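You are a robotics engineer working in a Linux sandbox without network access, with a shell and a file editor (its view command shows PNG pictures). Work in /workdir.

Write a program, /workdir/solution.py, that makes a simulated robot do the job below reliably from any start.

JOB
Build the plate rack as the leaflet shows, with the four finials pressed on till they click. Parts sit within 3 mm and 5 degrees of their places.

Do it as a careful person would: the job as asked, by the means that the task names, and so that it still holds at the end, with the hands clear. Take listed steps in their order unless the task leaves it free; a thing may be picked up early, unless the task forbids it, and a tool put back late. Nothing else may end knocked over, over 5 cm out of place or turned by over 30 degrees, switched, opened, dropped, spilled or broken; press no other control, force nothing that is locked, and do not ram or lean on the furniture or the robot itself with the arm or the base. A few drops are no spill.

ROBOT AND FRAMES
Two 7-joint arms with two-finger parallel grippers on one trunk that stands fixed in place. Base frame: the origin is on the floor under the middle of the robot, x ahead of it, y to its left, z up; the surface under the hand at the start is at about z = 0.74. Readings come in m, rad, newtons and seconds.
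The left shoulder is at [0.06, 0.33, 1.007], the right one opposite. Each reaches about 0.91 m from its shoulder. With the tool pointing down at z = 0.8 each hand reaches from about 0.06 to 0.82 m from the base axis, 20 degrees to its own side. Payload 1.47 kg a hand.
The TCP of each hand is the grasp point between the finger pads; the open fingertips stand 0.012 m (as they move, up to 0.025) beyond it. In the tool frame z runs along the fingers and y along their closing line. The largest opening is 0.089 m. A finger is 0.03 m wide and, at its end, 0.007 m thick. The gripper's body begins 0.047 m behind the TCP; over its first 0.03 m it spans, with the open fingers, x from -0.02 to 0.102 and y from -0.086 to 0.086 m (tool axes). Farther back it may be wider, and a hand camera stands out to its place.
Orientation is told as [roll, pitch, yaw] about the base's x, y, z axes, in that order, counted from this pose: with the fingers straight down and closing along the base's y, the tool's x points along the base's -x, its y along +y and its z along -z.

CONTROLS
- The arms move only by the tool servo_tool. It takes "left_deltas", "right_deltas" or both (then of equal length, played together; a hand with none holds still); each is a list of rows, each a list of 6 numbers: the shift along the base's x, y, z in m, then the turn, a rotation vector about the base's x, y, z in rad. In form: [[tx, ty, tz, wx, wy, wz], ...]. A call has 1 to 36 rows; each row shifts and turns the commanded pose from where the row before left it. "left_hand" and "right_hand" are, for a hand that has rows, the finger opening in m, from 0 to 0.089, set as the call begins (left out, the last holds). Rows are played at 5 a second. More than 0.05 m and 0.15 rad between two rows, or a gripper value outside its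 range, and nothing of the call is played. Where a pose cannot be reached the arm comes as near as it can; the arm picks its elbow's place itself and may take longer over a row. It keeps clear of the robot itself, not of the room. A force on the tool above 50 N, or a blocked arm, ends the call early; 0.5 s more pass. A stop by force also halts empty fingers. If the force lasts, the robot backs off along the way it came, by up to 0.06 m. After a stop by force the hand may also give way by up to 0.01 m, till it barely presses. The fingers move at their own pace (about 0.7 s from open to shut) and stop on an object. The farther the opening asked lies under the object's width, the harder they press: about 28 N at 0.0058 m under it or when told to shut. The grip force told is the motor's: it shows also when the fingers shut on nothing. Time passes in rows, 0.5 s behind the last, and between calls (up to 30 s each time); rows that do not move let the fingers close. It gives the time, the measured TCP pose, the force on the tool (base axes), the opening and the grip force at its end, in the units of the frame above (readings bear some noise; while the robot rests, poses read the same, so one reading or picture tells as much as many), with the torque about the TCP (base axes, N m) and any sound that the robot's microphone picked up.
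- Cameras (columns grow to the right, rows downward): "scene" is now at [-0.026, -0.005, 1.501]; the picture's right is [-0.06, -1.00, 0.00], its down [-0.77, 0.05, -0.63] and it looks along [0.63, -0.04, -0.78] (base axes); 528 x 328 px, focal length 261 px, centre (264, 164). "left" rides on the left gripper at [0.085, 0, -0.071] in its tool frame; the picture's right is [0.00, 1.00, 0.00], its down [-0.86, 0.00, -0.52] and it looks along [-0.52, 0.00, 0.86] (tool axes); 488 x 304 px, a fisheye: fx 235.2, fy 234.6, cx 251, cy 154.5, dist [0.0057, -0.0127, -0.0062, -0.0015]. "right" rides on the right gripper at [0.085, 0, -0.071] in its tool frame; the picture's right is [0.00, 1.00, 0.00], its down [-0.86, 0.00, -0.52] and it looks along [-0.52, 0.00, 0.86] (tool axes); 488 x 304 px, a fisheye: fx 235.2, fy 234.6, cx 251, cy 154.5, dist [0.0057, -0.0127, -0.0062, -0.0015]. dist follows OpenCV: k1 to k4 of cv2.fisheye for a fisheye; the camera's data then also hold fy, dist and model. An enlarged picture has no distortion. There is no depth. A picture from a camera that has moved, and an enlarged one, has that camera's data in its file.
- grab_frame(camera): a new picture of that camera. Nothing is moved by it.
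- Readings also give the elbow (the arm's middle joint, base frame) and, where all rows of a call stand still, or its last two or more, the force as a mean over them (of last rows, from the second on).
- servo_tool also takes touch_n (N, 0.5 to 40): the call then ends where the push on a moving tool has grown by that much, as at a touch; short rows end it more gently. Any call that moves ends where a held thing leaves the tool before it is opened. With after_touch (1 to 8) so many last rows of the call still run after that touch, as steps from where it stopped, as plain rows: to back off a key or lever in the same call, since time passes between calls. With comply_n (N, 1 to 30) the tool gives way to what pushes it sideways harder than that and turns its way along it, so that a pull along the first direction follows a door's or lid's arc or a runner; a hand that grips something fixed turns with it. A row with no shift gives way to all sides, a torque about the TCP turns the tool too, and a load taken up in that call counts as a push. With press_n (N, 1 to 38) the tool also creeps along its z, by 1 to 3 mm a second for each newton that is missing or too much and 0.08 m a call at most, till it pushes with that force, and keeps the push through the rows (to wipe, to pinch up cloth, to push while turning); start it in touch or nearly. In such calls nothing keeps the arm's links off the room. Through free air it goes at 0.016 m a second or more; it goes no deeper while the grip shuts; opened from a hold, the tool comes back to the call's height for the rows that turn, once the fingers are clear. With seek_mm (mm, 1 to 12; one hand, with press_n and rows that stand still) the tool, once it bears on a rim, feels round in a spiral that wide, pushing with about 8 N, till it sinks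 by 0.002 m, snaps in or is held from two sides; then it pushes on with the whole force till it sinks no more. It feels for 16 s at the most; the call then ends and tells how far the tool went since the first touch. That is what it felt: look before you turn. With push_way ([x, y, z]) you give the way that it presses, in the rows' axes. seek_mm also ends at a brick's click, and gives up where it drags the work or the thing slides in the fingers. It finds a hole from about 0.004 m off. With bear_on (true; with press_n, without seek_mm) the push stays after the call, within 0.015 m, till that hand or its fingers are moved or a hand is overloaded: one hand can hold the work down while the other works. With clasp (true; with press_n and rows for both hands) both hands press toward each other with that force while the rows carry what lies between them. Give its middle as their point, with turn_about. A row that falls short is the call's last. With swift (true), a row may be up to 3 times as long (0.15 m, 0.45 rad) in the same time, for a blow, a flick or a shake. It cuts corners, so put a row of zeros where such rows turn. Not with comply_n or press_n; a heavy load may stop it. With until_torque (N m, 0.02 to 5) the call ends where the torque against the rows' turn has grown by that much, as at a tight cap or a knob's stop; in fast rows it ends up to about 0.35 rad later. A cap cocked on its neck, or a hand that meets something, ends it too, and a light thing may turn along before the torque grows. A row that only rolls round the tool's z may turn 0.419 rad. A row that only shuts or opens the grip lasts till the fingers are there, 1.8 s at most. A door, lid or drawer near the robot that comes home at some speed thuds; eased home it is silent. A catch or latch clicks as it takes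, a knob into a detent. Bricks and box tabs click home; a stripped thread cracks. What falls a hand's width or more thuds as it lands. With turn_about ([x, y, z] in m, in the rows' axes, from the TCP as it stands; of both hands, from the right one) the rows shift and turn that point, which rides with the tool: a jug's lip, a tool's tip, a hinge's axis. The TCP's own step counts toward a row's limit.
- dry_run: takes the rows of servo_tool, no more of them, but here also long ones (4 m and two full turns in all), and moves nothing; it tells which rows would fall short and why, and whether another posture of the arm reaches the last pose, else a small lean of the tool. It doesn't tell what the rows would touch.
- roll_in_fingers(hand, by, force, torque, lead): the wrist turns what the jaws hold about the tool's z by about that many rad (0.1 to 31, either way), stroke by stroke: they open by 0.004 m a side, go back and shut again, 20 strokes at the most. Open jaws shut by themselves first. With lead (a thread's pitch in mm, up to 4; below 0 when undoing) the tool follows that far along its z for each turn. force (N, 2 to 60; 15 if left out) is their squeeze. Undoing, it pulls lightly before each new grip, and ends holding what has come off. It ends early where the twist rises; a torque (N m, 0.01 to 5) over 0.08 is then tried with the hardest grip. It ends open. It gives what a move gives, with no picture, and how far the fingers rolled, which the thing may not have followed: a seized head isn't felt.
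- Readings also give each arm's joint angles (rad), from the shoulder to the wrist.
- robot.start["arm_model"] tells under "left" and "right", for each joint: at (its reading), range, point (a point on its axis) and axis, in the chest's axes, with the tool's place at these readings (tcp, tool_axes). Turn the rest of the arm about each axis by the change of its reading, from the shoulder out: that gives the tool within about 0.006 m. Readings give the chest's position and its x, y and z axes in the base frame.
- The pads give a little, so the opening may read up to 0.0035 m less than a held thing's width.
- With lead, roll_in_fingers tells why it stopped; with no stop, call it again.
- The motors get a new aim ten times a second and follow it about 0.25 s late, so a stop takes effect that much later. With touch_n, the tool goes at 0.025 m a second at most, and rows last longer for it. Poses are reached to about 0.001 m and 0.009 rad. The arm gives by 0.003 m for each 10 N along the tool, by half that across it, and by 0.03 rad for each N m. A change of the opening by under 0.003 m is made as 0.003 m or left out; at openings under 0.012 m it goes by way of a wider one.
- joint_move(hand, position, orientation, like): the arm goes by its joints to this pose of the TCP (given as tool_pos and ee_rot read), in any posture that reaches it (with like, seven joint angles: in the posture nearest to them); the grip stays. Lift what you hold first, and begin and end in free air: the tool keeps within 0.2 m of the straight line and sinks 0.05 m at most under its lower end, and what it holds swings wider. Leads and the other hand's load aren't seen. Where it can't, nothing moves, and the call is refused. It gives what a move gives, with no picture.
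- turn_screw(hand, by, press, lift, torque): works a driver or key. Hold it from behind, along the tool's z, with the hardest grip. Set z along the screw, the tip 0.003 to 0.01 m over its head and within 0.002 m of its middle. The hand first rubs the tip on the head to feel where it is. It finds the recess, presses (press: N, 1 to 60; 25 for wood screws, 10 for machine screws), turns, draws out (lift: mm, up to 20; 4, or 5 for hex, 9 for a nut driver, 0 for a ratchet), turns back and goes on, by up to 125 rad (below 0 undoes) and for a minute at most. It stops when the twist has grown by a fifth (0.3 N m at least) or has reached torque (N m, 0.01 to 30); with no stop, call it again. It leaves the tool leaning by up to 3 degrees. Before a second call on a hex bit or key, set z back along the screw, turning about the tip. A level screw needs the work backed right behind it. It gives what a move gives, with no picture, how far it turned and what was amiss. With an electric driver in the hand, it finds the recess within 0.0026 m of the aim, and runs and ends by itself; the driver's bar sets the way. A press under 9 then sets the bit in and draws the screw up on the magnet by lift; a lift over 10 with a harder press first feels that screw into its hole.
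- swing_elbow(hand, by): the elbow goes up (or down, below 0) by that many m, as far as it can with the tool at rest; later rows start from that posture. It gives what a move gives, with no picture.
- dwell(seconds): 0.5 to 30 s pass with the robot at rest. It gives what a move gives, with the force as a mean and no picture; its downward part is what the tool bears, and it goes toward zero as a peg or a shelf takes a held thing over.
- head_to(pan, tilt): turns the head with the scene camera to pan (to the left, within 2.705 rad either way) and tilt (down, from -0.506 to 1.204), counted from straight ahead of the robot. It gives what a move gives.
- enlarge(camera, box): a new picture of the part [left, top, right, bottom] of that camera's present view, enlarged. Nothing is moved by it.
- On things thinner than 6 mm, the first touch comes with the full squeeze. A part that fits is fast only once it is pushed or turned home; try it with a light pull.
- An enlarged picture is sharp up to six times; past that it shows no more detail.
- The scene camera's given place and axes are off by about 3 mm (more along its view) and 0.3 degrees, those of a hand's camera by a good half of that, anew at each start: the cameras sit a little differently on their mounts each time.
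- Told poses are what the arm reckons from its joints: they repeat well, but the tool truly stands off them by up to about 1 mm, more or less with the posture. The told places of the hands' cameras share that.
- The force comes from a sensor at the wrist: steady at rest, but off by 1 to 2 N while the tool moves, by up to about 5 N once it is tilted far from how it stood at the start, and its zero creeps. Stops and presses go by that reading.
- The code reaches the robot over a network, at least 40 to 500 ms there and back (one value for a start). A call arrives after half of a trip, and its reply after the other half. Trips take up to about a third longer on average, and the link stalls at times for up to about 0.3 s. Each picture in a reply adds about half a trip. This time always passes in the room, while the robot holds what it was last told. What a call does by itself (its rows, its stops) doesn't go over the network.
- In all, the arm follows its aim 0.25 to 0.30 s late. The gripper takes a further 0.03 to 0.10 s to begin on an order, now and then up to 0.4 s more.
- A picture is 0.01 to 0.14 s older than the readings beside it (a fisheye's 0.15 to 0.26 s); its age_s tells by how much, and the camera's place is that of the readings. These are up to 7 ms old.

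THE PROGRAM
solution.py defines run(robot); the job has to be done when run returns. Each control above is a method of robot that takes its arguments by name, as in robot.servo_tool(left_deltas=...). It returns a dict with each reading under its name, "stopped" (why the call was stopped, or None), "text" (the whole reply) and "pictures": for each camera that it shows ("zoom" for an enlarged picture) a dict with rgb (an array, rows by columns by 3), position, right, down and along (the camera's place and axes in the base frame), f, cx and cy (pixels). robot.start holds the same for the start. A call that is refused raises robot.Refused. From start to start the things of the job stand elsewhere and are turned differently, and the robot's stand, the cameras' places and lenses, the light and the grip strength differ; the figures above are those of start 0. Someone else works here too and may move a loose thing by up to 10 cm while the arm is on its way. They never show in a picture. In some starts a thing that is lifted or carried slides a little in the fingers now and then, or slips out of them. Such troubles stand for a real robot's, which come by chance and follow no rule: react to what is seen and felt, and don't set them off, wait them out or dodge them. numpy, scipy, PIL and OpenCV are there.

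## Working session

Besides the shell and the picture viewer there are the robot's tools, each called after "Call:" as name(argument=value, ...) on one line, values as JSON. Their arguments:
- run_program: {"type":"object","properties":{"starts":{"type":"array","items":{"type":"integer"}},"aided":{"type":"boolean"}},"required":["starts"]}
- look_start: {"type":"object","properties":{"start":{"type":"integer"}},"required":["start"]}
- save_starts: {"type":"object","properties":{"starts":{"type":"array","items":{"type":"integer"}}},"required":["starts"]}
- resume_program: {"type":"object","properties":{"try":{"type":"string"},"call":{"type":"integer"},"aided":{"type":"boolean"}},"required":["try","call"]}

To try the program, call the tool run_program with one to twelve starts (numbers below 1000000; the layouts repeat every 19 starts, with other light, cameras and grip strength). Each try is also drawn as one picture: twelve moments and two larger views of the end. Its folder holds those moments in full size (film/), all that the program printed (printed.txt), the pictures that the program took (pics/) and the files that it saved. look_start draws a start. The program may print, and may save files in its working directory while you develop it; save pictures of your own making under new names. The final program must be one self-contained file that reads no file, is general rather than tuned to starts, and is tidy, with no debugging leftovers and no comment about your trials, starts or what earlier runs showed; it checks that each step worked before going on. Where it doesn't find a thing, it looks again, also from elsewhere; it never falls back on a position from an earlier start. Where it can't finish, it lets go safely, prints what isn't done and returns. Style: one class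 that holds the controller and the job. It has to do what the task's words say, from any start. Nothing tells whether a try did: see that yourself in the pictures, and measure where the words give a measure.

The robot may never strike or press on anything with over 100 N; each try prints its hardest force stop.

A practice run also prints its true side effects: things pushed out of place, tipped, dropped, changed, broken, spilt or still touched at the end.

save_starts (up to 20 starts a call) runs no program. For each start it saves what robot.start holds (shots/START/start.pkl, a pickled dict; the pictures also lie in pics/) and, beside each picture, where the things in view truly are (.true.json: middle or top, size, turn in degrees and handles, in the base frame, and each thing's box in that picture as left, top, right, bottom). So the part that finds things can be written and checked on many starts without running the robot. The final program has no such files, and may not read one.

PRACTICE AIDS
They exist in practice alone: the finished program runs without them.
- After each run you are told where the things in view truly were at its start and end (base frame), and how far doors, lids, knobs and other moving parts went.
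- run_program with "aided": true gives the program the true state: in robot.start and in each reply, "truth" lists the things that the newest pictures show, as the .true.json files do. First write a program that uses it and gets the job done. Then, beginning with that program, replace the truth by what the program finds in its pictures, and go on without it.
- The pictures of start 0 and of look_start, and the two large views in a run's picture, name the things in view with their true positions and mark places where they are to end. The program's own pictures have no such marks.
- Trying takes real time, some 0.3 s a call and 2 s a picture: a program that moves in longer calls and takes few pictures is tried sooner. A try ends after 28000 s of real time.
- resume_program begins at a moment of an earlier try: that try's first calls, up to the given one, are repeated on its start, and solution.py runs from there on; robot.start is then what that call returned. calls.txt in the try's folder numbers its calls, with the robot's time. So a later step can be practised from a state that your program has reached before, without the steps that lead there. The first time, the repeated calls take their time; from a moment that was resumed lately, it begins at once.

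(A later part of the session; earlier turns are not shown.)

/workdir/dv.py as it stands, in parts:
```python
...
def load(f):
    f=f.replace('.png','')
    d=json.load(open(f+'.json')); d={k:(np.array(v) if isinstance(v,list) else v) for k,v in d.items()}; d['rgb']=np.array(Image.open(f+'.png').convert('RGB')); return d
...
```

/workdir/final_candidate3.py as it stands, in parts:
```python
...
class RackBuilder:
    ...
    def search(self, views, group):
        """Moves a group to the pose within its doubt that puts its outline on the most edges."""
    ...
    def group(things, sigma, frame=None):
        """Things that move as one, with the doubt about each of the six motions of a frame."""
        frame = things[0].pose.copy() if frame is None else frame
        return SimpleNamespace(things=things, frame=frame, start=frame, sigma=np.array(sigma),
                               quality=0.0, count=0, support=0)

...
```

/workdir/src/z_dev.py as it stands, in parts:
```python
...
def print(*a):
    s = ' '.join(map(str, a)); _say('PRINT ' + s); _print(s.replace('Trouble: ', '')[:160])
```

Call:
run_program(starts=[216,217,218,219,220,221])

```text
start 216: the program ran to its end; ended at 1266 s after 963 calls; force stops 0; side effects: none; picture: runs/041_start216/film.png
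truly, at the start (base frame, m): plate rack base middle [0.6, 0.065, 0.751], turned 94.0 degrees; corner post middle [0.603, 0.469, 0.818], turned -90.0 degrees; corner post middle [0.603, 0.423, 0.818], turned -90.0 degrees; corner post middle [0.603, 0.377, 0.818], turned -90.0 degrees; corner post middle [0.603, 0.331, 0.818], turned -90.0 degrees; dowel middle [0.555, 0.469, 0.804], turned -90.0 degrees; dowel middle [0.555, 0.423, 0.804], turned -90.0 degrees; dowel middle [0.555, 0.377, 0.804], turned -90.0 degrees; dowel middle [0.555, 0.331, 0.804], turned -90.0 degrees; dowel middle [0.507, 0.469, 0.804], turned -90.0 degrees; dowel middle [0.507, 0.423, 0.804], turned -90.0 degrees; dowel middle [0.507, 0.377, 0.804], turned -90.0 degrees; dowel middle [0.507, 0.331, 0.804], turned -90.0 degrees; drilled top rail middle [0.615, -0.123, 0.76], turned 0.0 degrees; walnut cap strip middle [0.612, -0.242, 0.756], turned 2.0 degrees; drilled top rail middle [0.615, -0.181, 0.76], turned 0.0 degrees
truly, at the end (base frame, m): plate rack base middle [0.601, 0.064, 0.751], turned 94.0 degrees; corner post middle [0.543, 0.185, 0.814], turned -120.0 degrees; corner post middle [0.561, -0.064, 0.814], turned -138.0 degrees; corner post middle [0.643, 0.192, 0.814], turned -108.0 degrees; corner post middle [0.66, -0.057, 0.814], turned -122.0 degrees; dowel middle [0.547, 0.135, 0.805], turned -126.0 degrees; dowel middle [0.55, 0.086, 0.805], turned -127.0 degrees; dowel middle [0.554, 0.036, 0.805], turned -129.0 degrees; dowel middle [0.557, -0.014, 0.805], turned -126.0 degrees; dowel middle [0.646, 0.142, 0.805], turned -123.0 degrees; dowel middle [0.65, 0.093, 0.806], turned -123.0 degrees; dowel middle [0.653, 0.043, 0.806], turned -124.0 degrees; dowel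 middle [0.657, -0.007, 0.805], turned -119.0 degrees; drilled top rail middle [0.552, 0.06, 0.855], turned 94.0 degrees; walnut cap strip middle [0.552, 0.06, 0.867], turned 94.0 degrees; drilled top rail middle [0.652, 0.067, 0.855], turned 94.0 degrees
The rack is built. Finials heard to click: 4.

start 217: the program ran to its end; ended at 1362 s after 979 calls; force stops 0; side effects: none; picture: runs/041_start217/film.png
truly, at the start (base frame, m): plate rack base middle [0.634, 0.025, 0.751], turned -96.0 degrees; corner post middle [0.603, 0.369, 0.818], turned -90.0 degrees; corner post middle [0.603, 0.323, 0.818], turned -90.0 degrees; corner post middle [0.603, 0.277, 0.818], turned -90.0 degrees; corner post middle [0.603, 0.231, 0.818], turned -90.0 degrees; dowel middle [0.555, 0.369, 0.804], turned -90.0 degrees; dowel middle [0.555, 0.323, 0.804], turned -90.0 degrees; dowel middle [0.555, 0.277, 0.804], turned -90.0 degrees; dowel middle [0.555, 0.231, 0.804], turned -90.0 degrees; dowel middle [0.507, 0.369, 0.804], turned -90.0 degrees; dowel middle [0.507, 0.323, 0.804], turned -90.0 degrees; dowel middle [0.507, 0.277, 0.804], turned -90.0 degrees; dowel middle [0.507, 0.231, 0.804], turned -90.0 degrees; drilled top rail middle [0.584, -0.216, 0.76], turned -6.0 degrees; walnut cap strip middle [0.612, -0.335, 0.756], turned 3.0 degrees; drilled top rail middle [0.615, -0.281, 0.76], turned 0.0 degrees
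truly, at the end (base frame, m): plate rack base middle [0.635, 0.024, 0.751], turned -96.0 degrees; corner post middle [0.598, 0.154, 0.814], turned -112.0 degrees; corner post middle [0.573, -0.095, 0.814], turned -128.0 degrees; corner post middle [0.698, 0.144, 0.814], turned -104.0 degrees; corner post middle [0.673, -0.105, 0.814], turned -116.0 degrees; dowel middle [0.593, 0.104, 0.805], turned -118.0 degrees; dowel middle [0.588, 0.054, 0.805], turned -116.0 degrees; dowel middle [0.583, 0.004, 0.805], turned -115.0 degrees; dowel middle [0.578, -0.045, 0.806], turned -114.0 degrees; dowel middle [0.693, 0.094, 0.805], turned -117.0 degrees; dowel middle [0.688, 0.044, 0.805], turned -110.0 degrees; dowel middle [0.683, -0.005, 0.805], turned -115.0 degrees; dowel middle [0.677, -0.055, 0.806], turned -119.0 degrees; drilled top rail middle [0.586, 0.029, 0.855], turned 84.0 degrees; walnut cap strip middle [0.586, 0.029, 0.867], turned 84.0 degrees; drilled top rail middle [0.685, 0.02, 0.855], turned 84.0 degrees
The rack is built. Finials heard to click: 4.

start 218: the program ran to its end; ended at 1876 s after 1047 calls; force stops 0; side effects: none; picture: runs/041_start218/film.png
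truly, at the start (base frame, m): plate rack base middle [0.751, 0.117, 0.751], turned -88.0 degrees; corner post middle [0.753, 0.469, 0.818], turned -90.0 degrees; corner post middle [0.753, 0.423, 0.818], turned -90.0 degrees; corner post middle [0.753, 0.377, 0.818], turned -90.0 degrees; corner post middle [0.753, 0.331, 0.818], turned -90.0 degrees; dowel middle [0.705, 0.469, 0.804], turned -90.0 degrees; dowel middle [0.705, 0.423, 0.804], turned -90.0 degrees; dowel middle [0.705, 0.377, 0.804], turned -90.0 degrees; dowel middle [0.705, 0.331, 0.804], turned -90.0 degrees; dowel middle [0.657, 0.469, 0.804], turned -90.0 degrees; dowel middle [0.657, 0.423, 0.804], turned -90.0 degrees; dowel middle [0.657, 0.377, 0.804], turned -90.0 degrees; dowel middle [0.657, 0.331, 0.804], turned -90.0 degrees; drilled top rail middle [0.781, -0.107, 0.76], turned 167.0 degrees; walnut cap strip middle [0.768, -0.247, 0.756], turned -1.0 degrees; drilled top rail middle [0.765, -0.181, 0.76], turned 0.0 degrees
truly, at the end (base frame, m): plate rack base middle [0.561, 0.105, 0.751], turned -87.0 degrees; corner post middle [0.505, 0.227, 0.814], turned -114.0 degrees; corner post middle [0.518, -0.023, 0.814], turned -138.0 degrees; corner post middle [0.605, 0.232, 0.814], turned -106.0 degrees; corner post middle [0.617, -0.018, 0.814], turned -122.0 degrees; dowel middle [0.508, 0.177, 0.805], turned -120.0 degrees; dowel middle [0.51, 0.127, 0.805], turned -124.0 degrees; dowel middle [0.513, 0.077, 0.805], turned -125.0 degrees; dowel middle [0.515, 0.027, 0.805], turned -134.0 degrees; dowel middle [0.607, 0.182, 0.805], turned -118.0 degrees; dowel middle [0.609, 0.132, 0.805], turned -121.0 degrees; dowel middle [0.612, 0.082, 0.805], turned -121.0 degrees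; dowel middle [0.614, 0.032, 0.805], turned 5.0 degrees; drilled top rail middle [0.512, 0.102, 0.855], turned -87.0 degrees; walnut cap strip middle [0.611, 0.107, 0.867], turned 93.0 degrees; drilled top rail middle [0.611, 0.107, 0.855], turned 93.0 degrees
Trouble: a dowel slipped out of the fingers.
Trouble: the fingers did not close on a dowel.
Trouble: the dowel in the hand and the rack cannot be made out.
The rack is built. Finials heard to click: 4.

start 219: the program ran to its end; ended at 1477 s after 1034 calls; force stops 0; side effects: none; picture: runs/041_start219/film.png
truly, at the start (base frame, m): plate rack base middle [0.703, 0.133, 0.751], turned -77.0 degrees; corner post middle [0.703, 0.469, 0.818], turned -90.0 degrees; corner post middle [0.703, 0.423, 0.818], turned -90.0 degrees; corner post middle [0.703, 0.377, 0.818], turned -90.0 degrees; corner post middle [0.703, 0.331, 0.818], turned -90.0 degrees; dowel middle [0.655, 0.469, 0.804], turned -90.0 degrees; dowel middle [0.655, 0.423, 0.804], turned -90.0 degrees; dowel middle [0.655, 0.377, 0.804], turned -90.0 degrees; dowel middle [0.655, 0.331, 0.804], turned -90.0 degrees; dowel middle [0.607, 0.469, 0.804], turned -90.0 degrees; dowel middle [0.607, 0.423, 0.804], turned -90.0 degrees; dowel middle [0.607, 0.377, 0.804], turned -90.0 degrees; dowel middle [0.607, 0.331, 0.804], turned -90.0 degrees; drilled top rail middle [0.715, -0.123, 0.76], turned 0.0 degrees; walnut cap strip middle [0.715, -0.239, 0.756], turned 0.0 degrees; drilled top rail middle [0.635, -0.192, 0.76], turned 180.0 degrees
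truly, at the end (base frame, m): plate rack base middle [0.568, 0.074, 0.751], turned -77.0 degrees; corner post middle [0.492, 0.184, 0.814], turned -120.0 degrees; corner post middle [0.547, -0.06, 0.814], turned -136.0 degrees; corner post middle [0.59, 0.206, 0.814], turned -109.0 degrees; corner post middle [0.644, -0.038, 0.814], turned -123.0 degrees; dowel middle [0.503, 0.136, 0.805], turned -125.0 degrees; dowel middle [0.514, 0.087, 0.805], turned -127.0 degrees; dowel middle [0.525, 0.038, 0.805], turned -130.0 degrees; dowel middle [0.536, -0.011, 0.805], turned -126.0 degrees; dowel middle [0.601, 0.158, 0.805], turned -121.0 degrees; dowel middle [0.611, 0.109, 0.805], turned -121.0 degrees; dowel middle [0.622, 0.06, 0.805], turned -124.0 degrees; dowel middle [0.633, 0.011, 0.805], turned -119.0 degrees; drilled top rail middle [0.617, 0.084, 0.855], turned 103.0 degrees; walnut cap strip middle [0.52, 0.062, 0.867], turned 103.0 degrees; drilled top rail middle [0.52, 0.062, 0.855], turned -77.0 degrees
The rack is built. Finials heard to click: 4.

start 220: the program ran to its end; ended at 1401 s after 943 calls; force stops 0; side effects: none; picture: runs/041_start220/film.png
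truly, at the start (base frame, m): plate rack base middle [0.714, 0.164, 0.751], turned 93.0 degrees; corner post middle [0.653, 0.519, 0.818], turned -90.0 degrees; corner post middle [0.653, 0.473, 0.818], turned -90.0 degrees; corner post middle [0.653, 0.427, 0.818], turned -90.0 degrees; corner post middle [0.653, 0.381, 0.818], turned -90.0 degrees; dowel middle [0.605, 0.519, 0.804], turned -90.0 degrees; dowel middle [0.605, 0.473, 0.804], turned -90.0 degrees; dowel middle [0.605, 0.427, 0.804], turned -90.0 degrees; dowel middle [0.605, 0.381, 0.804], turned -90.0 degrees; dowel middle [0.557, 0.519, 0.804], turned -90.0 degrees; dowel middle [0.557, 0.473, 0.804], turned -90.0 degrees; dowel middle [0.557, 0.427, 0.804], turned -90.0 degrees; dowel middle [0.557, 0.381, 0.804], turned -90.0 degrees; drilled top rail middle [0.665, -0.073, 0.76], turned 0.0 degrees; walnut cap strip middle [0.665, -0.189, 0.756], turned 0.0 degrees; drilled top rail middle [0.665, -0.131, 0.76], turned 0.0 degrees
truly, at the end (base frame, m): plate rack base middle [0.553, 0.121, 0.751], turned 93.0 degrees; corner post middle [0.497, 0.243, 0.814], turned -119.0 degrees; corner post middle [0.51, -0.007, 0.814], turned -141.0 degrees; corner post middle [0.597, 0.249, 0.814], turned -108.0 degrees; corner post middle [0.61, -0.001, 0.814], turned -126.0 degrees; dowel middle [0.5, 0.193, 0.805], turned -122.0 degrees; dowel middle [0.502, 0.143, 0.805], turned -125.0 degrees; dowel middle [0.505, 0.093, 0.805], turned -129.0 degrees; dowel middle [0.507, 0.043, 0.806], turned -131.0 degrees; dowel middle [0.599, 0.199, 0.805], turned -125.0 degrees; dowel middle [0.602, 0.149, 0.805], turned -122.0 degrees; dowel middle [0.605, 0.099, 0.805], turned -124.0 degrees; dowel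 middle [0.607, 0.049, 0.805], turned -124.0 degrees; drilled top rail middle [0.504, 0.118, 0.855], turned 93.0 degrees; walnut cap strip middle [0.604, 0.124, 0.867], turned 93.0 degrees; drilled top rail middle [0.603, 0.123, 0.855], turned 93.0 degrees
The rack is built. Finials heard to click: 4.

start 221: the program ran to its end; ended at 1682 s after 1005 calls; force stops 0; side effects: none; picture: runs/041_start221/film.png
truly, at the start (base frame, m): plate rack base middle [0.707, -0.01, 0.751], turned -69.0 degrees; corner post middle [0.653, 0.319, 0.818], turned -90.0 degrees; corner post middle [0.653, 0.273, 0.818], turned -90.0 degrees; corner post middle [0.653, 0.227, 0.818], turned -90.0 degrees; corner post middle [0.653, 0.181, 0.818], turned -90.0 degrees; dowel middle [0.605, 0.319, 0.804], turned -90.0 degrees; dowel middle [0.605, 0.273, 0.804], turned -90.0 degrees; dowel middle [0.605, 0.227, 0.804], turned -90.0 degrees; dowel middle [0.605, 0.181, 0.804], turned -90.0 degrees; dowel middle [0.557, 0.319, 0.804], turned -90.0 degrees; dowel middle [0.557, 0.273, 0.804], turned -90.0 degrees; dowel middle [0.557, 0.227, 0.804], turned -90.0 degrees; dowel middle [0.557, 0.181, 0.804], turned -90.0 degrees; drilled top rail middle [0.665, -0.273, 0.76], turned 0.0 degrees; walnut cap strip middle [0.668, -0.381, 0.756], turned -3.0 degrees; drilled top rail middle [0.665, -0.331, 0.76], turned 0.0 degrees
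truly, at the end (base frame, m): plate rack base middle [0.544, -0.072, 0.751], turned -69.0 degrees; corner post middle [0.452, 0.026, 0.814], turned -126.0 degrees; corner post middle [0.543, -0.207, 0.814], turned -133.0 degrees; corner post middle [0.545, 0.062, 0.814], turned -109.0 degrees; corner post middle [0.636, -0.171, 0.814], turned -117.0 degrees; dowel middle [0.47, -0.021, 0.805], turned -120.0 degrees; dowel middle [0.488, -0.067, 0.805], turned -125.0 degrees; dowel middle [0.506, -0.114, 0.805], turned -124.0 degrees; dowel middle [0.525, -0.16, 0.805], turned -121.0 degrees; dowel middle [0.563, 0.016, 0.805], turned -120.0 degrees; dowel middle [0.582, -0.031, 0.805], turned -117.0 degrees; dowel middle [0.6, -0.077, 0.805], turned -118.0 degrees; dowel middle [0.618, -0.124, 0.805], turned -115.0 degrees; drilled top rail middle [0.591, -0.054, 0.855], turned 111.0 degrees; walnut cap strip middle [0.498, -0.091, 0.867], turned 111.0 degrees; drilled top rail middle [0.498, -0.091, 0.855], turned 111.0 degrees
Trouble: a strip slipped out of the fingers.
The rack is built. Finials heard to click: 4.
```

```bash
cd /workdir; ls runs/041_start218/film | tr '\n' ' '; python3 - <<'E'
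from PIL import Image
import glob
for s in range(216,222):
    print(Image.open(f'runs/041_start{s}/film.png').size, end=' ')
E
```

```text
00_0s.png 01_59s.png 02_123s.png 03_207s.png 04_320s.png 05_494s.png 06_657s.png 07_854s.png 08_1051s.png 09_1293s.png 10_1592s.png 11_1876s.png (1280, 1000) (1280, 1000) (1280, 1000) (1280, 1000) (1280, 1000) (1280, 1000) 
```

View /workdir/runs/041_start218/film.png

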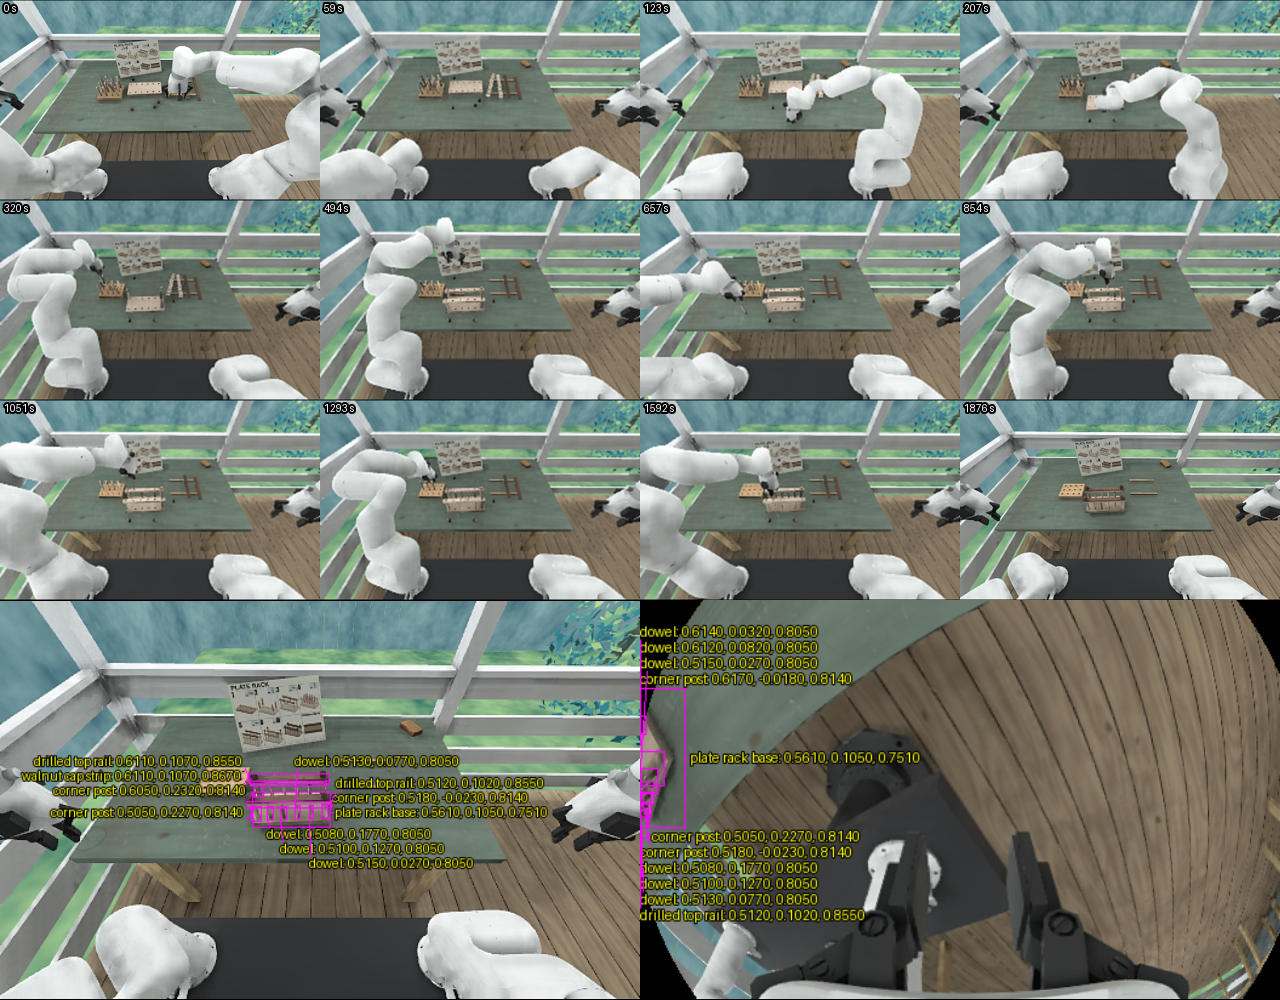

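```bash
cd /workdir; cat > ends.py <<'E'
import sys,glob,json,re,numpy as np
from PIL import Image, ImageDraw
tiles=[]
for r in sys.argv[1:]:
    # the program's last enlarged head picture (taken after the last finial)
    c=[]
    for j in glob.glob(f'runs/{r}/pics/*_zoom.json'):
        d=json.load(open(j)); p=d.get('position') or d.get('camera',{}).get('position')
        if p and p[2]>1.4: c.append((int(re.search(r'(\d+)_zoom',j).group(1)),j))
    last=Image.open(sorted(glob.glob(f'runs/{r}/film/*.png'))[-1]).convert('RGB'); w,h=last.size
    im=last.crop((int(w*.25),int(h*.36),int(w*.72),int(h*.68))).resize((640,272),Image.LANCZOS)
    ImageDraw.Draw(im).text((3,3),r+f' {w}x{h}',fill='yellow'); tiles.append(im)
W=Image.new('RGB',(1280,272*((len(tiles)+1)//2)))
for k,t in enumerate(tiles): W.paste(t,(640*(k%2),272*(k//2)))
W.save('ends.png')
E
python3 ends.py 041_start21{6,7,8,9} 041_start22{0,1}
```

```text
(no output)
```

View /workdir/ends.png

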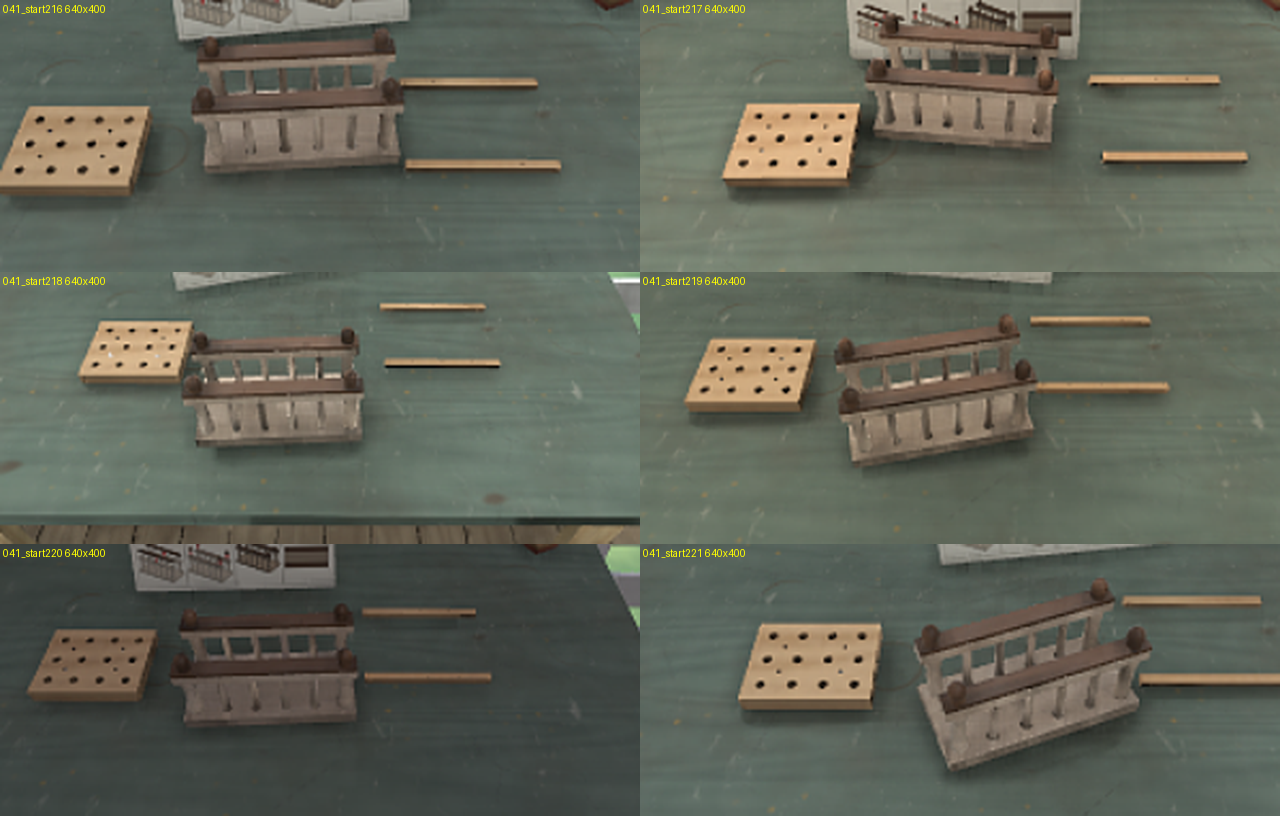

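Call:
run_program(starts=[222,223,224,225,226,227])

```text
start 222: the program ran to its end; ended at 1513 s after 985 calls; force stops 0; side effects: none; picture: runs/042_start222/film.png
truly, at the start (base frame, m): plate rack base middle [0.62, 0.117, 0.751], turned -87.0 degrees; corner post middle [0.603, 0.469, 0.818], turned -90.0 degrees; corner post middle [0.603, 0.423, 0.818], turned -90.0 degrees; corner post middle [0.603, 0.377, 0.818], turned -90.0 degrees; corner post middle [0.603, 0.331, 0.818], turned -90.0 degrees; dowel middle [0.555, 0.469, 0.804], turned -90.0 degrees; dowel middle [0.555, 0.423, 0.804], turned -90.0 degrees; dowel middle [0.555, 0.377, 0.804], turned -90.0 degrees; dowel middle [0.555, 0.331, 0.804], turned -90.0 degrees; dowel middle [0.507, 0.469, 0.804], turned -90.0 degrees; dowel middle [0.507, 0.423, 0.804], turned -90.0 degrees; dowel middle [0.507, 0.377, 0.804], turned -90.0 degrees; dowel middle [0.507, 0.331, 0.804], turned -90.0 degrees; drilled top rail middle [0.593, -0.108, 0.76], turned -165.0 degrees; walnut cap strip middle [0.615, -0.239, 0.756], turned 0.0 degrees; drilled top rail middle [0.688, -0.187, 0.76], turned 0.0 degrees
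truly, at the end (base frame, m): plate rack base middle [0.579, 0.105, 0.751], turned -88.0 degrees; corner post middle [0.524, 0.228, 0.814], turned -117.0 degrees; corner post middle [0.535, -0.022, 0.814], turned -136.0 degrees; corner post middle [0.624, 0.232, 0.814], turned -105.0 degrees; corner post middle [0.635, -0.018, 0.814], turned -121.0 degrees; dowel middle [0.526, 0.178, 0.805], turned -123.0 degrees; dowel middle [0.529, 0.128, 0.805], turned -124.0 degrees; dowel middle [0.531, 0.078, 0.805], turned -127.0 degrees; dowel middle [0.533, 0.028, 0.805], turned -122.0 degrees; dowel middle [0.626, 0.182, 0.805], turned -121.0 degrees; dowel middle [0.629, 0.132, 0.805], turned -121.0 degrees; dowel middle [0.631, 0.082, 0.805], turned -120.0 degrees; dowel middle [0.633, 0.032, 0.805], turned -117.0 degrees; drilled top rail middle [0.63, 0.107, 0.855], turned 93.0 degrees; walnut cap strip middle [0.63, 0.108, 0.867], turned 93.0 degrees; drilled top rail middle [0.53, 0.103, 0.855], turned 92.0 degrees
Trouble: the fingers did not close on a strip.
The rack is built. Finials heard to click: 4.

start 223: the program ran to its end; ended at 1535 s after 1080 calls; force stops 0; side effects: none; picture: runs/042_start223/film.png
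truly, at the start (base frame, m): plate rack base middle [0.729, -0.037, 0.751], turned 78.0 degrees; corner post middle [0.653, 0.369, 0.818], turned -90.0 degrees; corner post middle [0.653, 0.323, 0.818], turned -90.0 degrees; corner post middle [0.653, 0.277, 0.818], turned -90.0 degrees; corner post middle [0.653, 0.231, 0.818], turned -90.0 degrees; dowel middle [0.605, 0.369, 0.804], turned -90.0 degrees; dowel middle [0.605, 0.323, 0.804], turned -90.0 degrees; dowel middle [0.605, 0.277, 0.804], turned -90.0 degrees; dowel middle [0.605, 0.231, 0.804], turned -90.0 degrees; dowel middle [0.557, 0.369, 0.804], turned -90.0 degrees; dowel middle [0.557, 0.323, 0.804], turned -90.0 degrees; dowel middle [0.557, 0.277, 0.804], turned -90.0 degrees; dowel middle [0.557, 0.231, 0.804], turned -90.0 degrees; drilled top rail middle [0.665, -0.223, 0.76], turned 0.0 degrees; walnut cap strip middle [0.667, -0.339, 0.756], turned 4.0 degrees; drilled top rail middle [0.665, -0.281, 0.76], turned 0.0 degrees
truly, at the end (base frame, m): plate rack base middle [0.625, 0.021, 0.751], turned 78.0 degrees; corner post middle [0.603, 0.153, 0.814], turned -113.0 degrees; corner post middle [0.549, -0.091, 0.814], turned -131.0 degrees; corner post middle [0.7, 0.132, 0.814], turned -102.0 degrees; corner post middle [0.647, -0.112, 0.814], turned -118.0 degrees; dowel middle [0.592, 0.104, 0.805], turned -118.0 degrees; dowel middle [0.581, 0.055, 0.806], turned -116.0 degrees; dowel middle [0.571, 0.006, 0.805], turned -116.0 degrees; dowel middle [0.56, -0.042, 0.805], turned -116.0 degrees; dowel middle [0.69, 0.083, 0.806], turned -119.0 degrees; dowel middle [0.679, 0.034, 0.805], turned -115.0 degrees; dowel middle [0.669, -0.015, 0.805], turned -111.0 degrees;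 dowel middle [0.658, -0.063, 0.805], turned -115.0 degrees; drilled top rail middle [0.674, 0.01, 0.855], turned 78.0 degrees; walnut cap strip middle [0.674, 0.01, 0.867], turned 78.0 degrees; drilled top rail middle [0.576, 0.031, 0.855], turned 78.0 degrees
Trouble: the fingers missed the holes of the base.
Trouble: the left hand did not reach its place.
Trouble: the fingers met something on their way to a strip.
Trouble: the fingers did not close on a strip.
The rack is built. Finials heard to click: 4.

start 224: the program ran to its end; ended at 1571 s after 1015 calls; force stops 0; side effects: none; picture: runs/042_start224/film.png
truly, at the start (base frame, m): plate rack base middle [0.62, 0.115, 0.751], turned 92.0 degrees; corner post middle [0.603, 0.519, 0.818], turned -90.0 degrees; corner post middle [0.603, 0.473, 0.818], turned -90.0 degrees; corner post middle [0.603, 0.427, 0.818], turned -90.0 degrees; corner post middle [0.603, 0.381, 0.818], turned -90.0 degrees; dowel middle [0.555, 0.519, 0.804], turned -90.0 degrees; dowel middle [0.555, 0.473, 0.804], turned -90.0 degrees; dowel middle [0.555, 0.427, 0.804], turned -90.0 degrees; dowel middle [0.555, 0.381, 0.804], turned -90.0 degrees; dowel middle [0.507, 0.519, 0.804], turned -90.0 degrees; dowel middle [0.507, 0.473, 0.804], turned -90.0 degrees; dowel middle [0.507, 0.427, 0.804], turned -90.0 degrees; dowel middle [0.507, 0.381, 0.804], turned -90.0 degrees; drilled top rail middle [0.615, -0.073, 0.76], turned 0.0 degrees; walnut cap strip middle [0.612, -0.195, 0.756], turned 2.0 degrees; drilled top rail middle [0.491, -0.131, 0.758], turned -4.0 degrees
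truly, at the end (base frame, m): plate rack base middle [0.521, 0.156, 0.751], turned 92.0 degrees; corner post middle [0.467, 0.279, 0.814], turned -116.0 degrees; corner post middle [0.475, 0.029, 0.814], turned -139.0 degrees; corner post middle [0.567, 0.282, 0.814], turned -105.0 degrees; corner post middle [0.575, 0.032, 0.814], turned -125.0 degrees; dowel middle [0.469, 0.229, 0.805], turned -124.0 degrees; dowel middle [0.47, 0.179, 0.805], turned -125.0 degrees; dowel middle [0.472, 0.129, 0.805], turned -127.0 degrees; dowel middle [0.473, 0.079, 0.805], turned -127.0 degrees; dowel middle [0.568, 0.233, 0.805], turned -124.0 degrees; dowel middle [0.57, 0.182, 0.805], turned -122.0 degrees; dowel middle [0.572, 0.132, 0.805], turned -124.0 degrees; dowel middle [0.573, 0.083, 0.805], turned -124.0 degrees; drilled top rail middle [0.471, 0.154, 0.855], turned 92.0 degrees; walnut cap strip middle [0.571, 0.157, 0.867], turned 92.0 degrees; drilled top rail middle [0.571, 0.157, 0.855], turned -88.0 degrees
Trouble: a rail slipped out of the fingers.
Trouble: a rail slipped out of the fingers.
The rack is built. Finials heard to click: 4.

start 225: the program ran to its end; ended at 1678 s after 964 calls; force stops 0; side effects: none; picture: runs/042_start225/film.png
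truly, at the start (base frame, m): plate rack base middle [0.683, 0.094, 0.751], turned -88.0 degrees; corner post middle [0.703, 0.469, 0.818], turned -90.0 degrees; corner post middle [0.703, 0.423, 0.818], turned -90.0 degrees; corner post middle [0.703, 0.377, 0.818], turned -90.0 degrees; corner post middle [0.703, 0.331, 0.818], turned -90.0 degrees; dowel middle [0.655, 0.469, 0.804], turned -90.0 degrees; dowel middle [0.655, 0.423, 0.804], turned -90.0 degrees; dowel middle [0.655, 0.377, 0.804], turned -90.0 degrees; dowel middle [0.655, 0.331, 0.804], turned -90.0 degrees; dowel middle [0.607, 0.469, 0.804], turned -90.0 degrees; dowel middle [0.607, 0.423, 0.804], turned -90.0 degrees; dowel middle [0.607, 0.377, 0.804], turned -90.0 degrees; dowel middle [0.607, 0.331, 0.804], turned -90.0 degrees; drilled top rail middle [0.73, -0.144, 0.76], turned 6.0 degrees; walnut cap strip middle [0.754, -0.247, 0.756], turned 0.0 degrees; drilled top rail middle [0.527, -0.082, 0.748], turned -89.0 degrees
truly, at the end (base frame, m): plate rack base middle [0.565, 0.095, 0.751], turned -86.0 degrees; corner post middle [0.507, 0.216, 0.814], turned -117.0 degrees; corner post middle [0.524, -0.033, 0.814], turned -137.0 degrees; corner post middle [0.607, 0.223, 0.814], turned -105.0 degrees; corner post middle [0.624, -0.026, 0.814], turned -122.0 degrees; dowel middle [0.511, 0.167, 0.805], turned -122.0 degrees; dowel middle [0.514, 0.117, 0.805], turned -125.0 degrees; dowel middle [0.517, 0.067, 0.805], turned -127.0 degrees; dowel middle [0.521, 0.017, 0.805], turned -124.0 degrees; dowel middle [0.61, 0.173, 0.805], turned -119.0 degrees; dowel middle [0.614, 0.123, 0.805], turned -120.0 degrees; dowel middle [0.617, 0.074, 0.805], turned -123.0 degrees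; dowel middle [0.62, 0.024, 0.805], turned -118.0 degrees; drilled top rail middle [0.516, 0.091, 0.855], turned 94.0 degrees; walnut cap strip middle [0.516, 0.092, 0.867], turned 94.0 degrees; drilled top rail middle [0.616, 0.098, 0.855], turned -86.0 degrees
Trouble: a finial is not where it was seen.
The rack is built. Finials heard to click: 4.

start 226: the program ran to its end; ended at 1340 s after 956 calls; force stops 0; side effects: none; picture: runs/042_start226/film.png
truly, at the start (base frame, m): plate rack base middle [0.711, -0.004, 0.751], turned 70.0 degrees; corner post middle [0.653, 0.369, 0.818], turned -90.0 degrees; corner post middle [0.653, 0.323, 0.818], turned -90.0 degrees; corner post middle [0.653, 0.277, 0.818], turned -90.0 degrees; corner post middle [0.653, 0.231, 0.818], turned -90.0 degrees; dowel middle [0.605, 0.369, 0.804], turned -90.0 degrees; dowel middle [0.605, 0.323, 0.804], turned -90.0 degrees; dowel middle [0.605, 0.277, 0.804], turned -90.0 degrees; dowel middle [0.605, 0.231, 0.804], turned -90.0 degrees; dowel middle [0.557, 0.369, 0.804], turned -90.0 degrees; dowel middle [0.557, 0.323, 0.804], turned -90.0 degrees; dowel middle [0.557, 0.277, 0.804], turned -90.0 degrees; dowel middle [0.557, 0.231, 0.804], turned -90.0 degrees; drilled top rail middle [0.665, -0.223, 0.76], turned 0.0 degrees; walnut cap strip middle [0.664, -0.331, 0.756], turned 1.0 degrees; drilled top rail middle [0.665, -0.281, 0.76], turned 0.0 degrees
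truly, at the end (base frame, m): plate rack base middle [0.626, 0.019, 0.751], turned 70.0 degrees; corner post middle [0.623, 0.153, 0.814], turned -111.0 degrees; corner post middle [0.536, -0.081, 0.814], turned -130.0 degrees; corner post middle [0.717, 0.119, 0.814], turned -102.0 degrees; corner post middle [0.63, -0.115, 0.814], turned -119.0 degrees; dowel middle [0.605, 0.106, 0.805], turned -119.0 degrees; dowel middle [0.588, 0.059, 0.805], turned -116.0 degrees; dowel middle [0.57, 0.012, 0.805], turned -115.0 degrees; dowel middle [0.553, -0.034, 0.805], turned -116.0 degrees; dowel middle [0.699, 0.072, 0.805], turned -116.0 degrees; dowel middle [0.682, 0.025, 0.805], turned -115.0 degrees; dowel middle [0.664, -0.022, 0.805], turned -114.0 degrees; dowel middle [0.647, -0.069, 0.805], turned -115.0 degrees; drilled top rail middle [0.579, 0.036, 0.855], turned 70.0 degrees; walnut cap strip middle [0.58, 0.036, 0.867], turned 70.0 degrees; drilled top rail middle [0.673, 0.002, 0.855], turned 70.0 degrees
Trouble: the fingers missed the holes of the base.
The rack is built. Finials heard to click: 4.

start 227: the program ran to its end; ended at 1346 s after 1000 calls; force stops 0; side effects: none; picture: runs/042_start227/film.png
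truly, at the start (base frame, m): plate rack base middle [0.75, 0.107, 0.751], turned -73.0 degrees; corner post middle [0.703, 0.469, 0.818], turned -90.0 degrees; corner post middle [0.703, 0.423, 0.818], turned -90.0 degrees; corner post middle [0.703, 0.377, 0.818], turned -90.0 degrees; corner post middle [0.703, 0.331, 0.818], turned -90.0 degrees; dowel middle [0.655, 0.469, 0.804], turned -90.0 degrees; dowel middle [0.655, 0.423, 0.804], turned -90.0 degrees; dowel middle [0.655, 0.377, 0.804], turned -90.0 degrees; dowel middle [0.655, 0.331, 0.804], turned -90.0 degrees; dowel middle [0.607, 0.469, 0.804], turned -90.0 degrees; dowel middle [0.607, 0.423, 0.804], turned -90.0 degrees; dowel middle [0.607, 0.377, 0.804], turned -90.0 degrees; dowel middle [0.607, 0.331, 0.804], turned -90.0 degrees; drilled top rail middle [0.661, -0.079, 0.754], turned 2.0 degrees; walnut cap strip middle [0.715, -0.239, 0.756], turned 0.0 degrees; drilled top rail middle [0.796, -0.18, 0.76], turned -6.0 degrees
truly, at the end (base frame, m): plate rack base middle [0.533, 0.101, 0.751], turned -75.0 degrees; corner post middle [0.452, 0.208, 0.814], turned -120.0 degrees; corner post middle [0.518, -0.033, 0.814], turned -137.0 degrees; corner post middle [0.549, 0.235, 0.814], turned -106.0 degrees; corner post middle [0.614, -0.006, 0.814], turned -122.0 degrees; dowel middle [0.465, 0.16, 0.805], turned -126.0 degrees; dowel middle [0.479, 0.112, 0.805], turned -127.0 degrees; dowel middle [0.492, 0.064, 0.805], turned -127.0 degrees; dowel middle [0.505, 0.016, 0.805], turned -125.0 degrees; dowel middle [0.562, 0.187, 0.805], turned -121.0 degrees; dowel middle [0.575, 0.139, 0.805], turned -121.0 degrees; dowel middle [0.588, 0.09, 0.805], turned -124.0 degrees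; dowel middle [0.601, 0.042, 0.805], turned -102.0 degrees; drilled top rail middle [0.485, 0.088, 0.855], turned 105.0 degrees; walnut cap strip middle [0.582, 0.114, 0.867], turned 105.0 degrees; drilled top rail middle [0.582, 0.114, 0.855], turned 105.0 degrees
Trouble: the fingers did not close on a finial.
The rack is built. Finials heard to click: 4.
```

```bash
cd /workdir; python3 ends.py 042_start22{2,3,4,5,6,7}; cmp solution.py final_candidate3.py && cmp solution.py runs/042_start227/solution.py && echo same; grep -nE "open\(|pickle|truth|start [0-9]|run 0|TODO|debug" solution.py | head; grep -c "^class " solution.py
```

```text
same
1
```

View /workdir/ends.png

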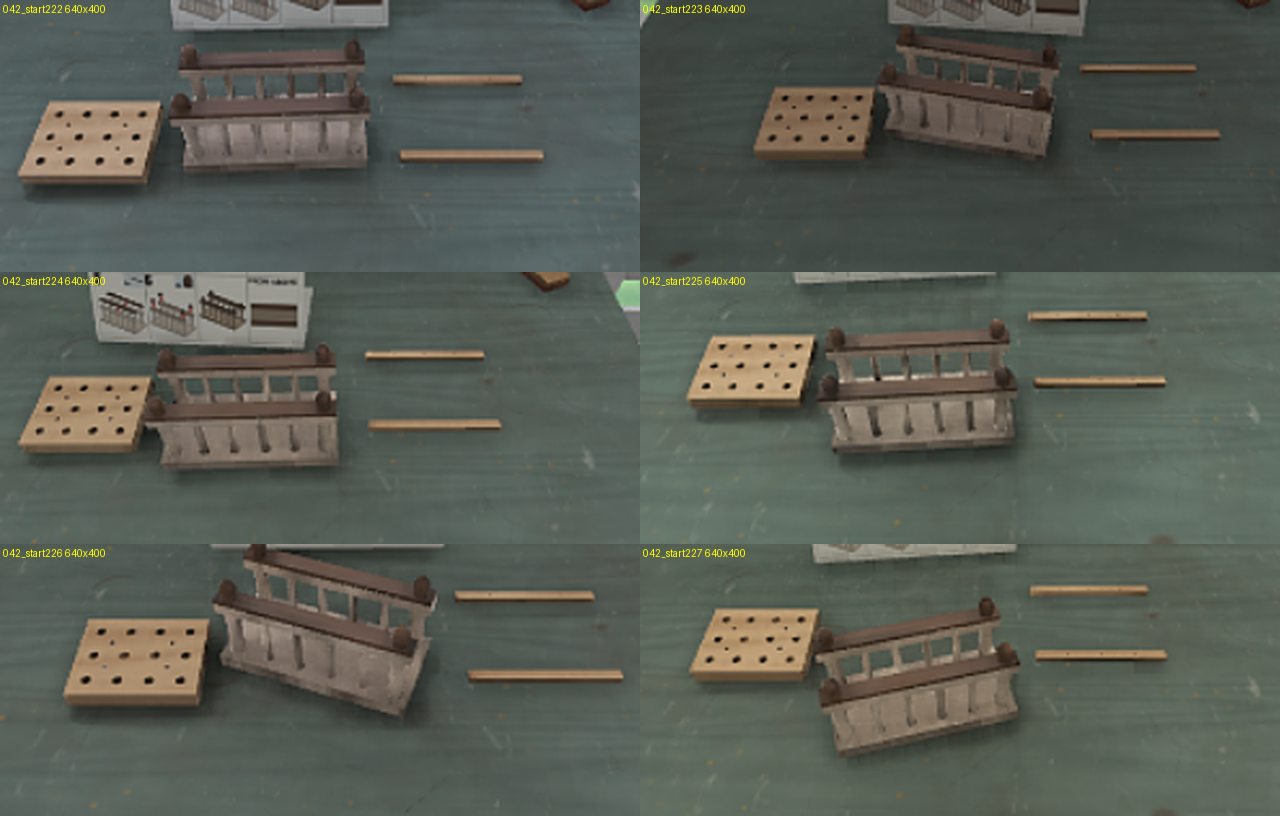

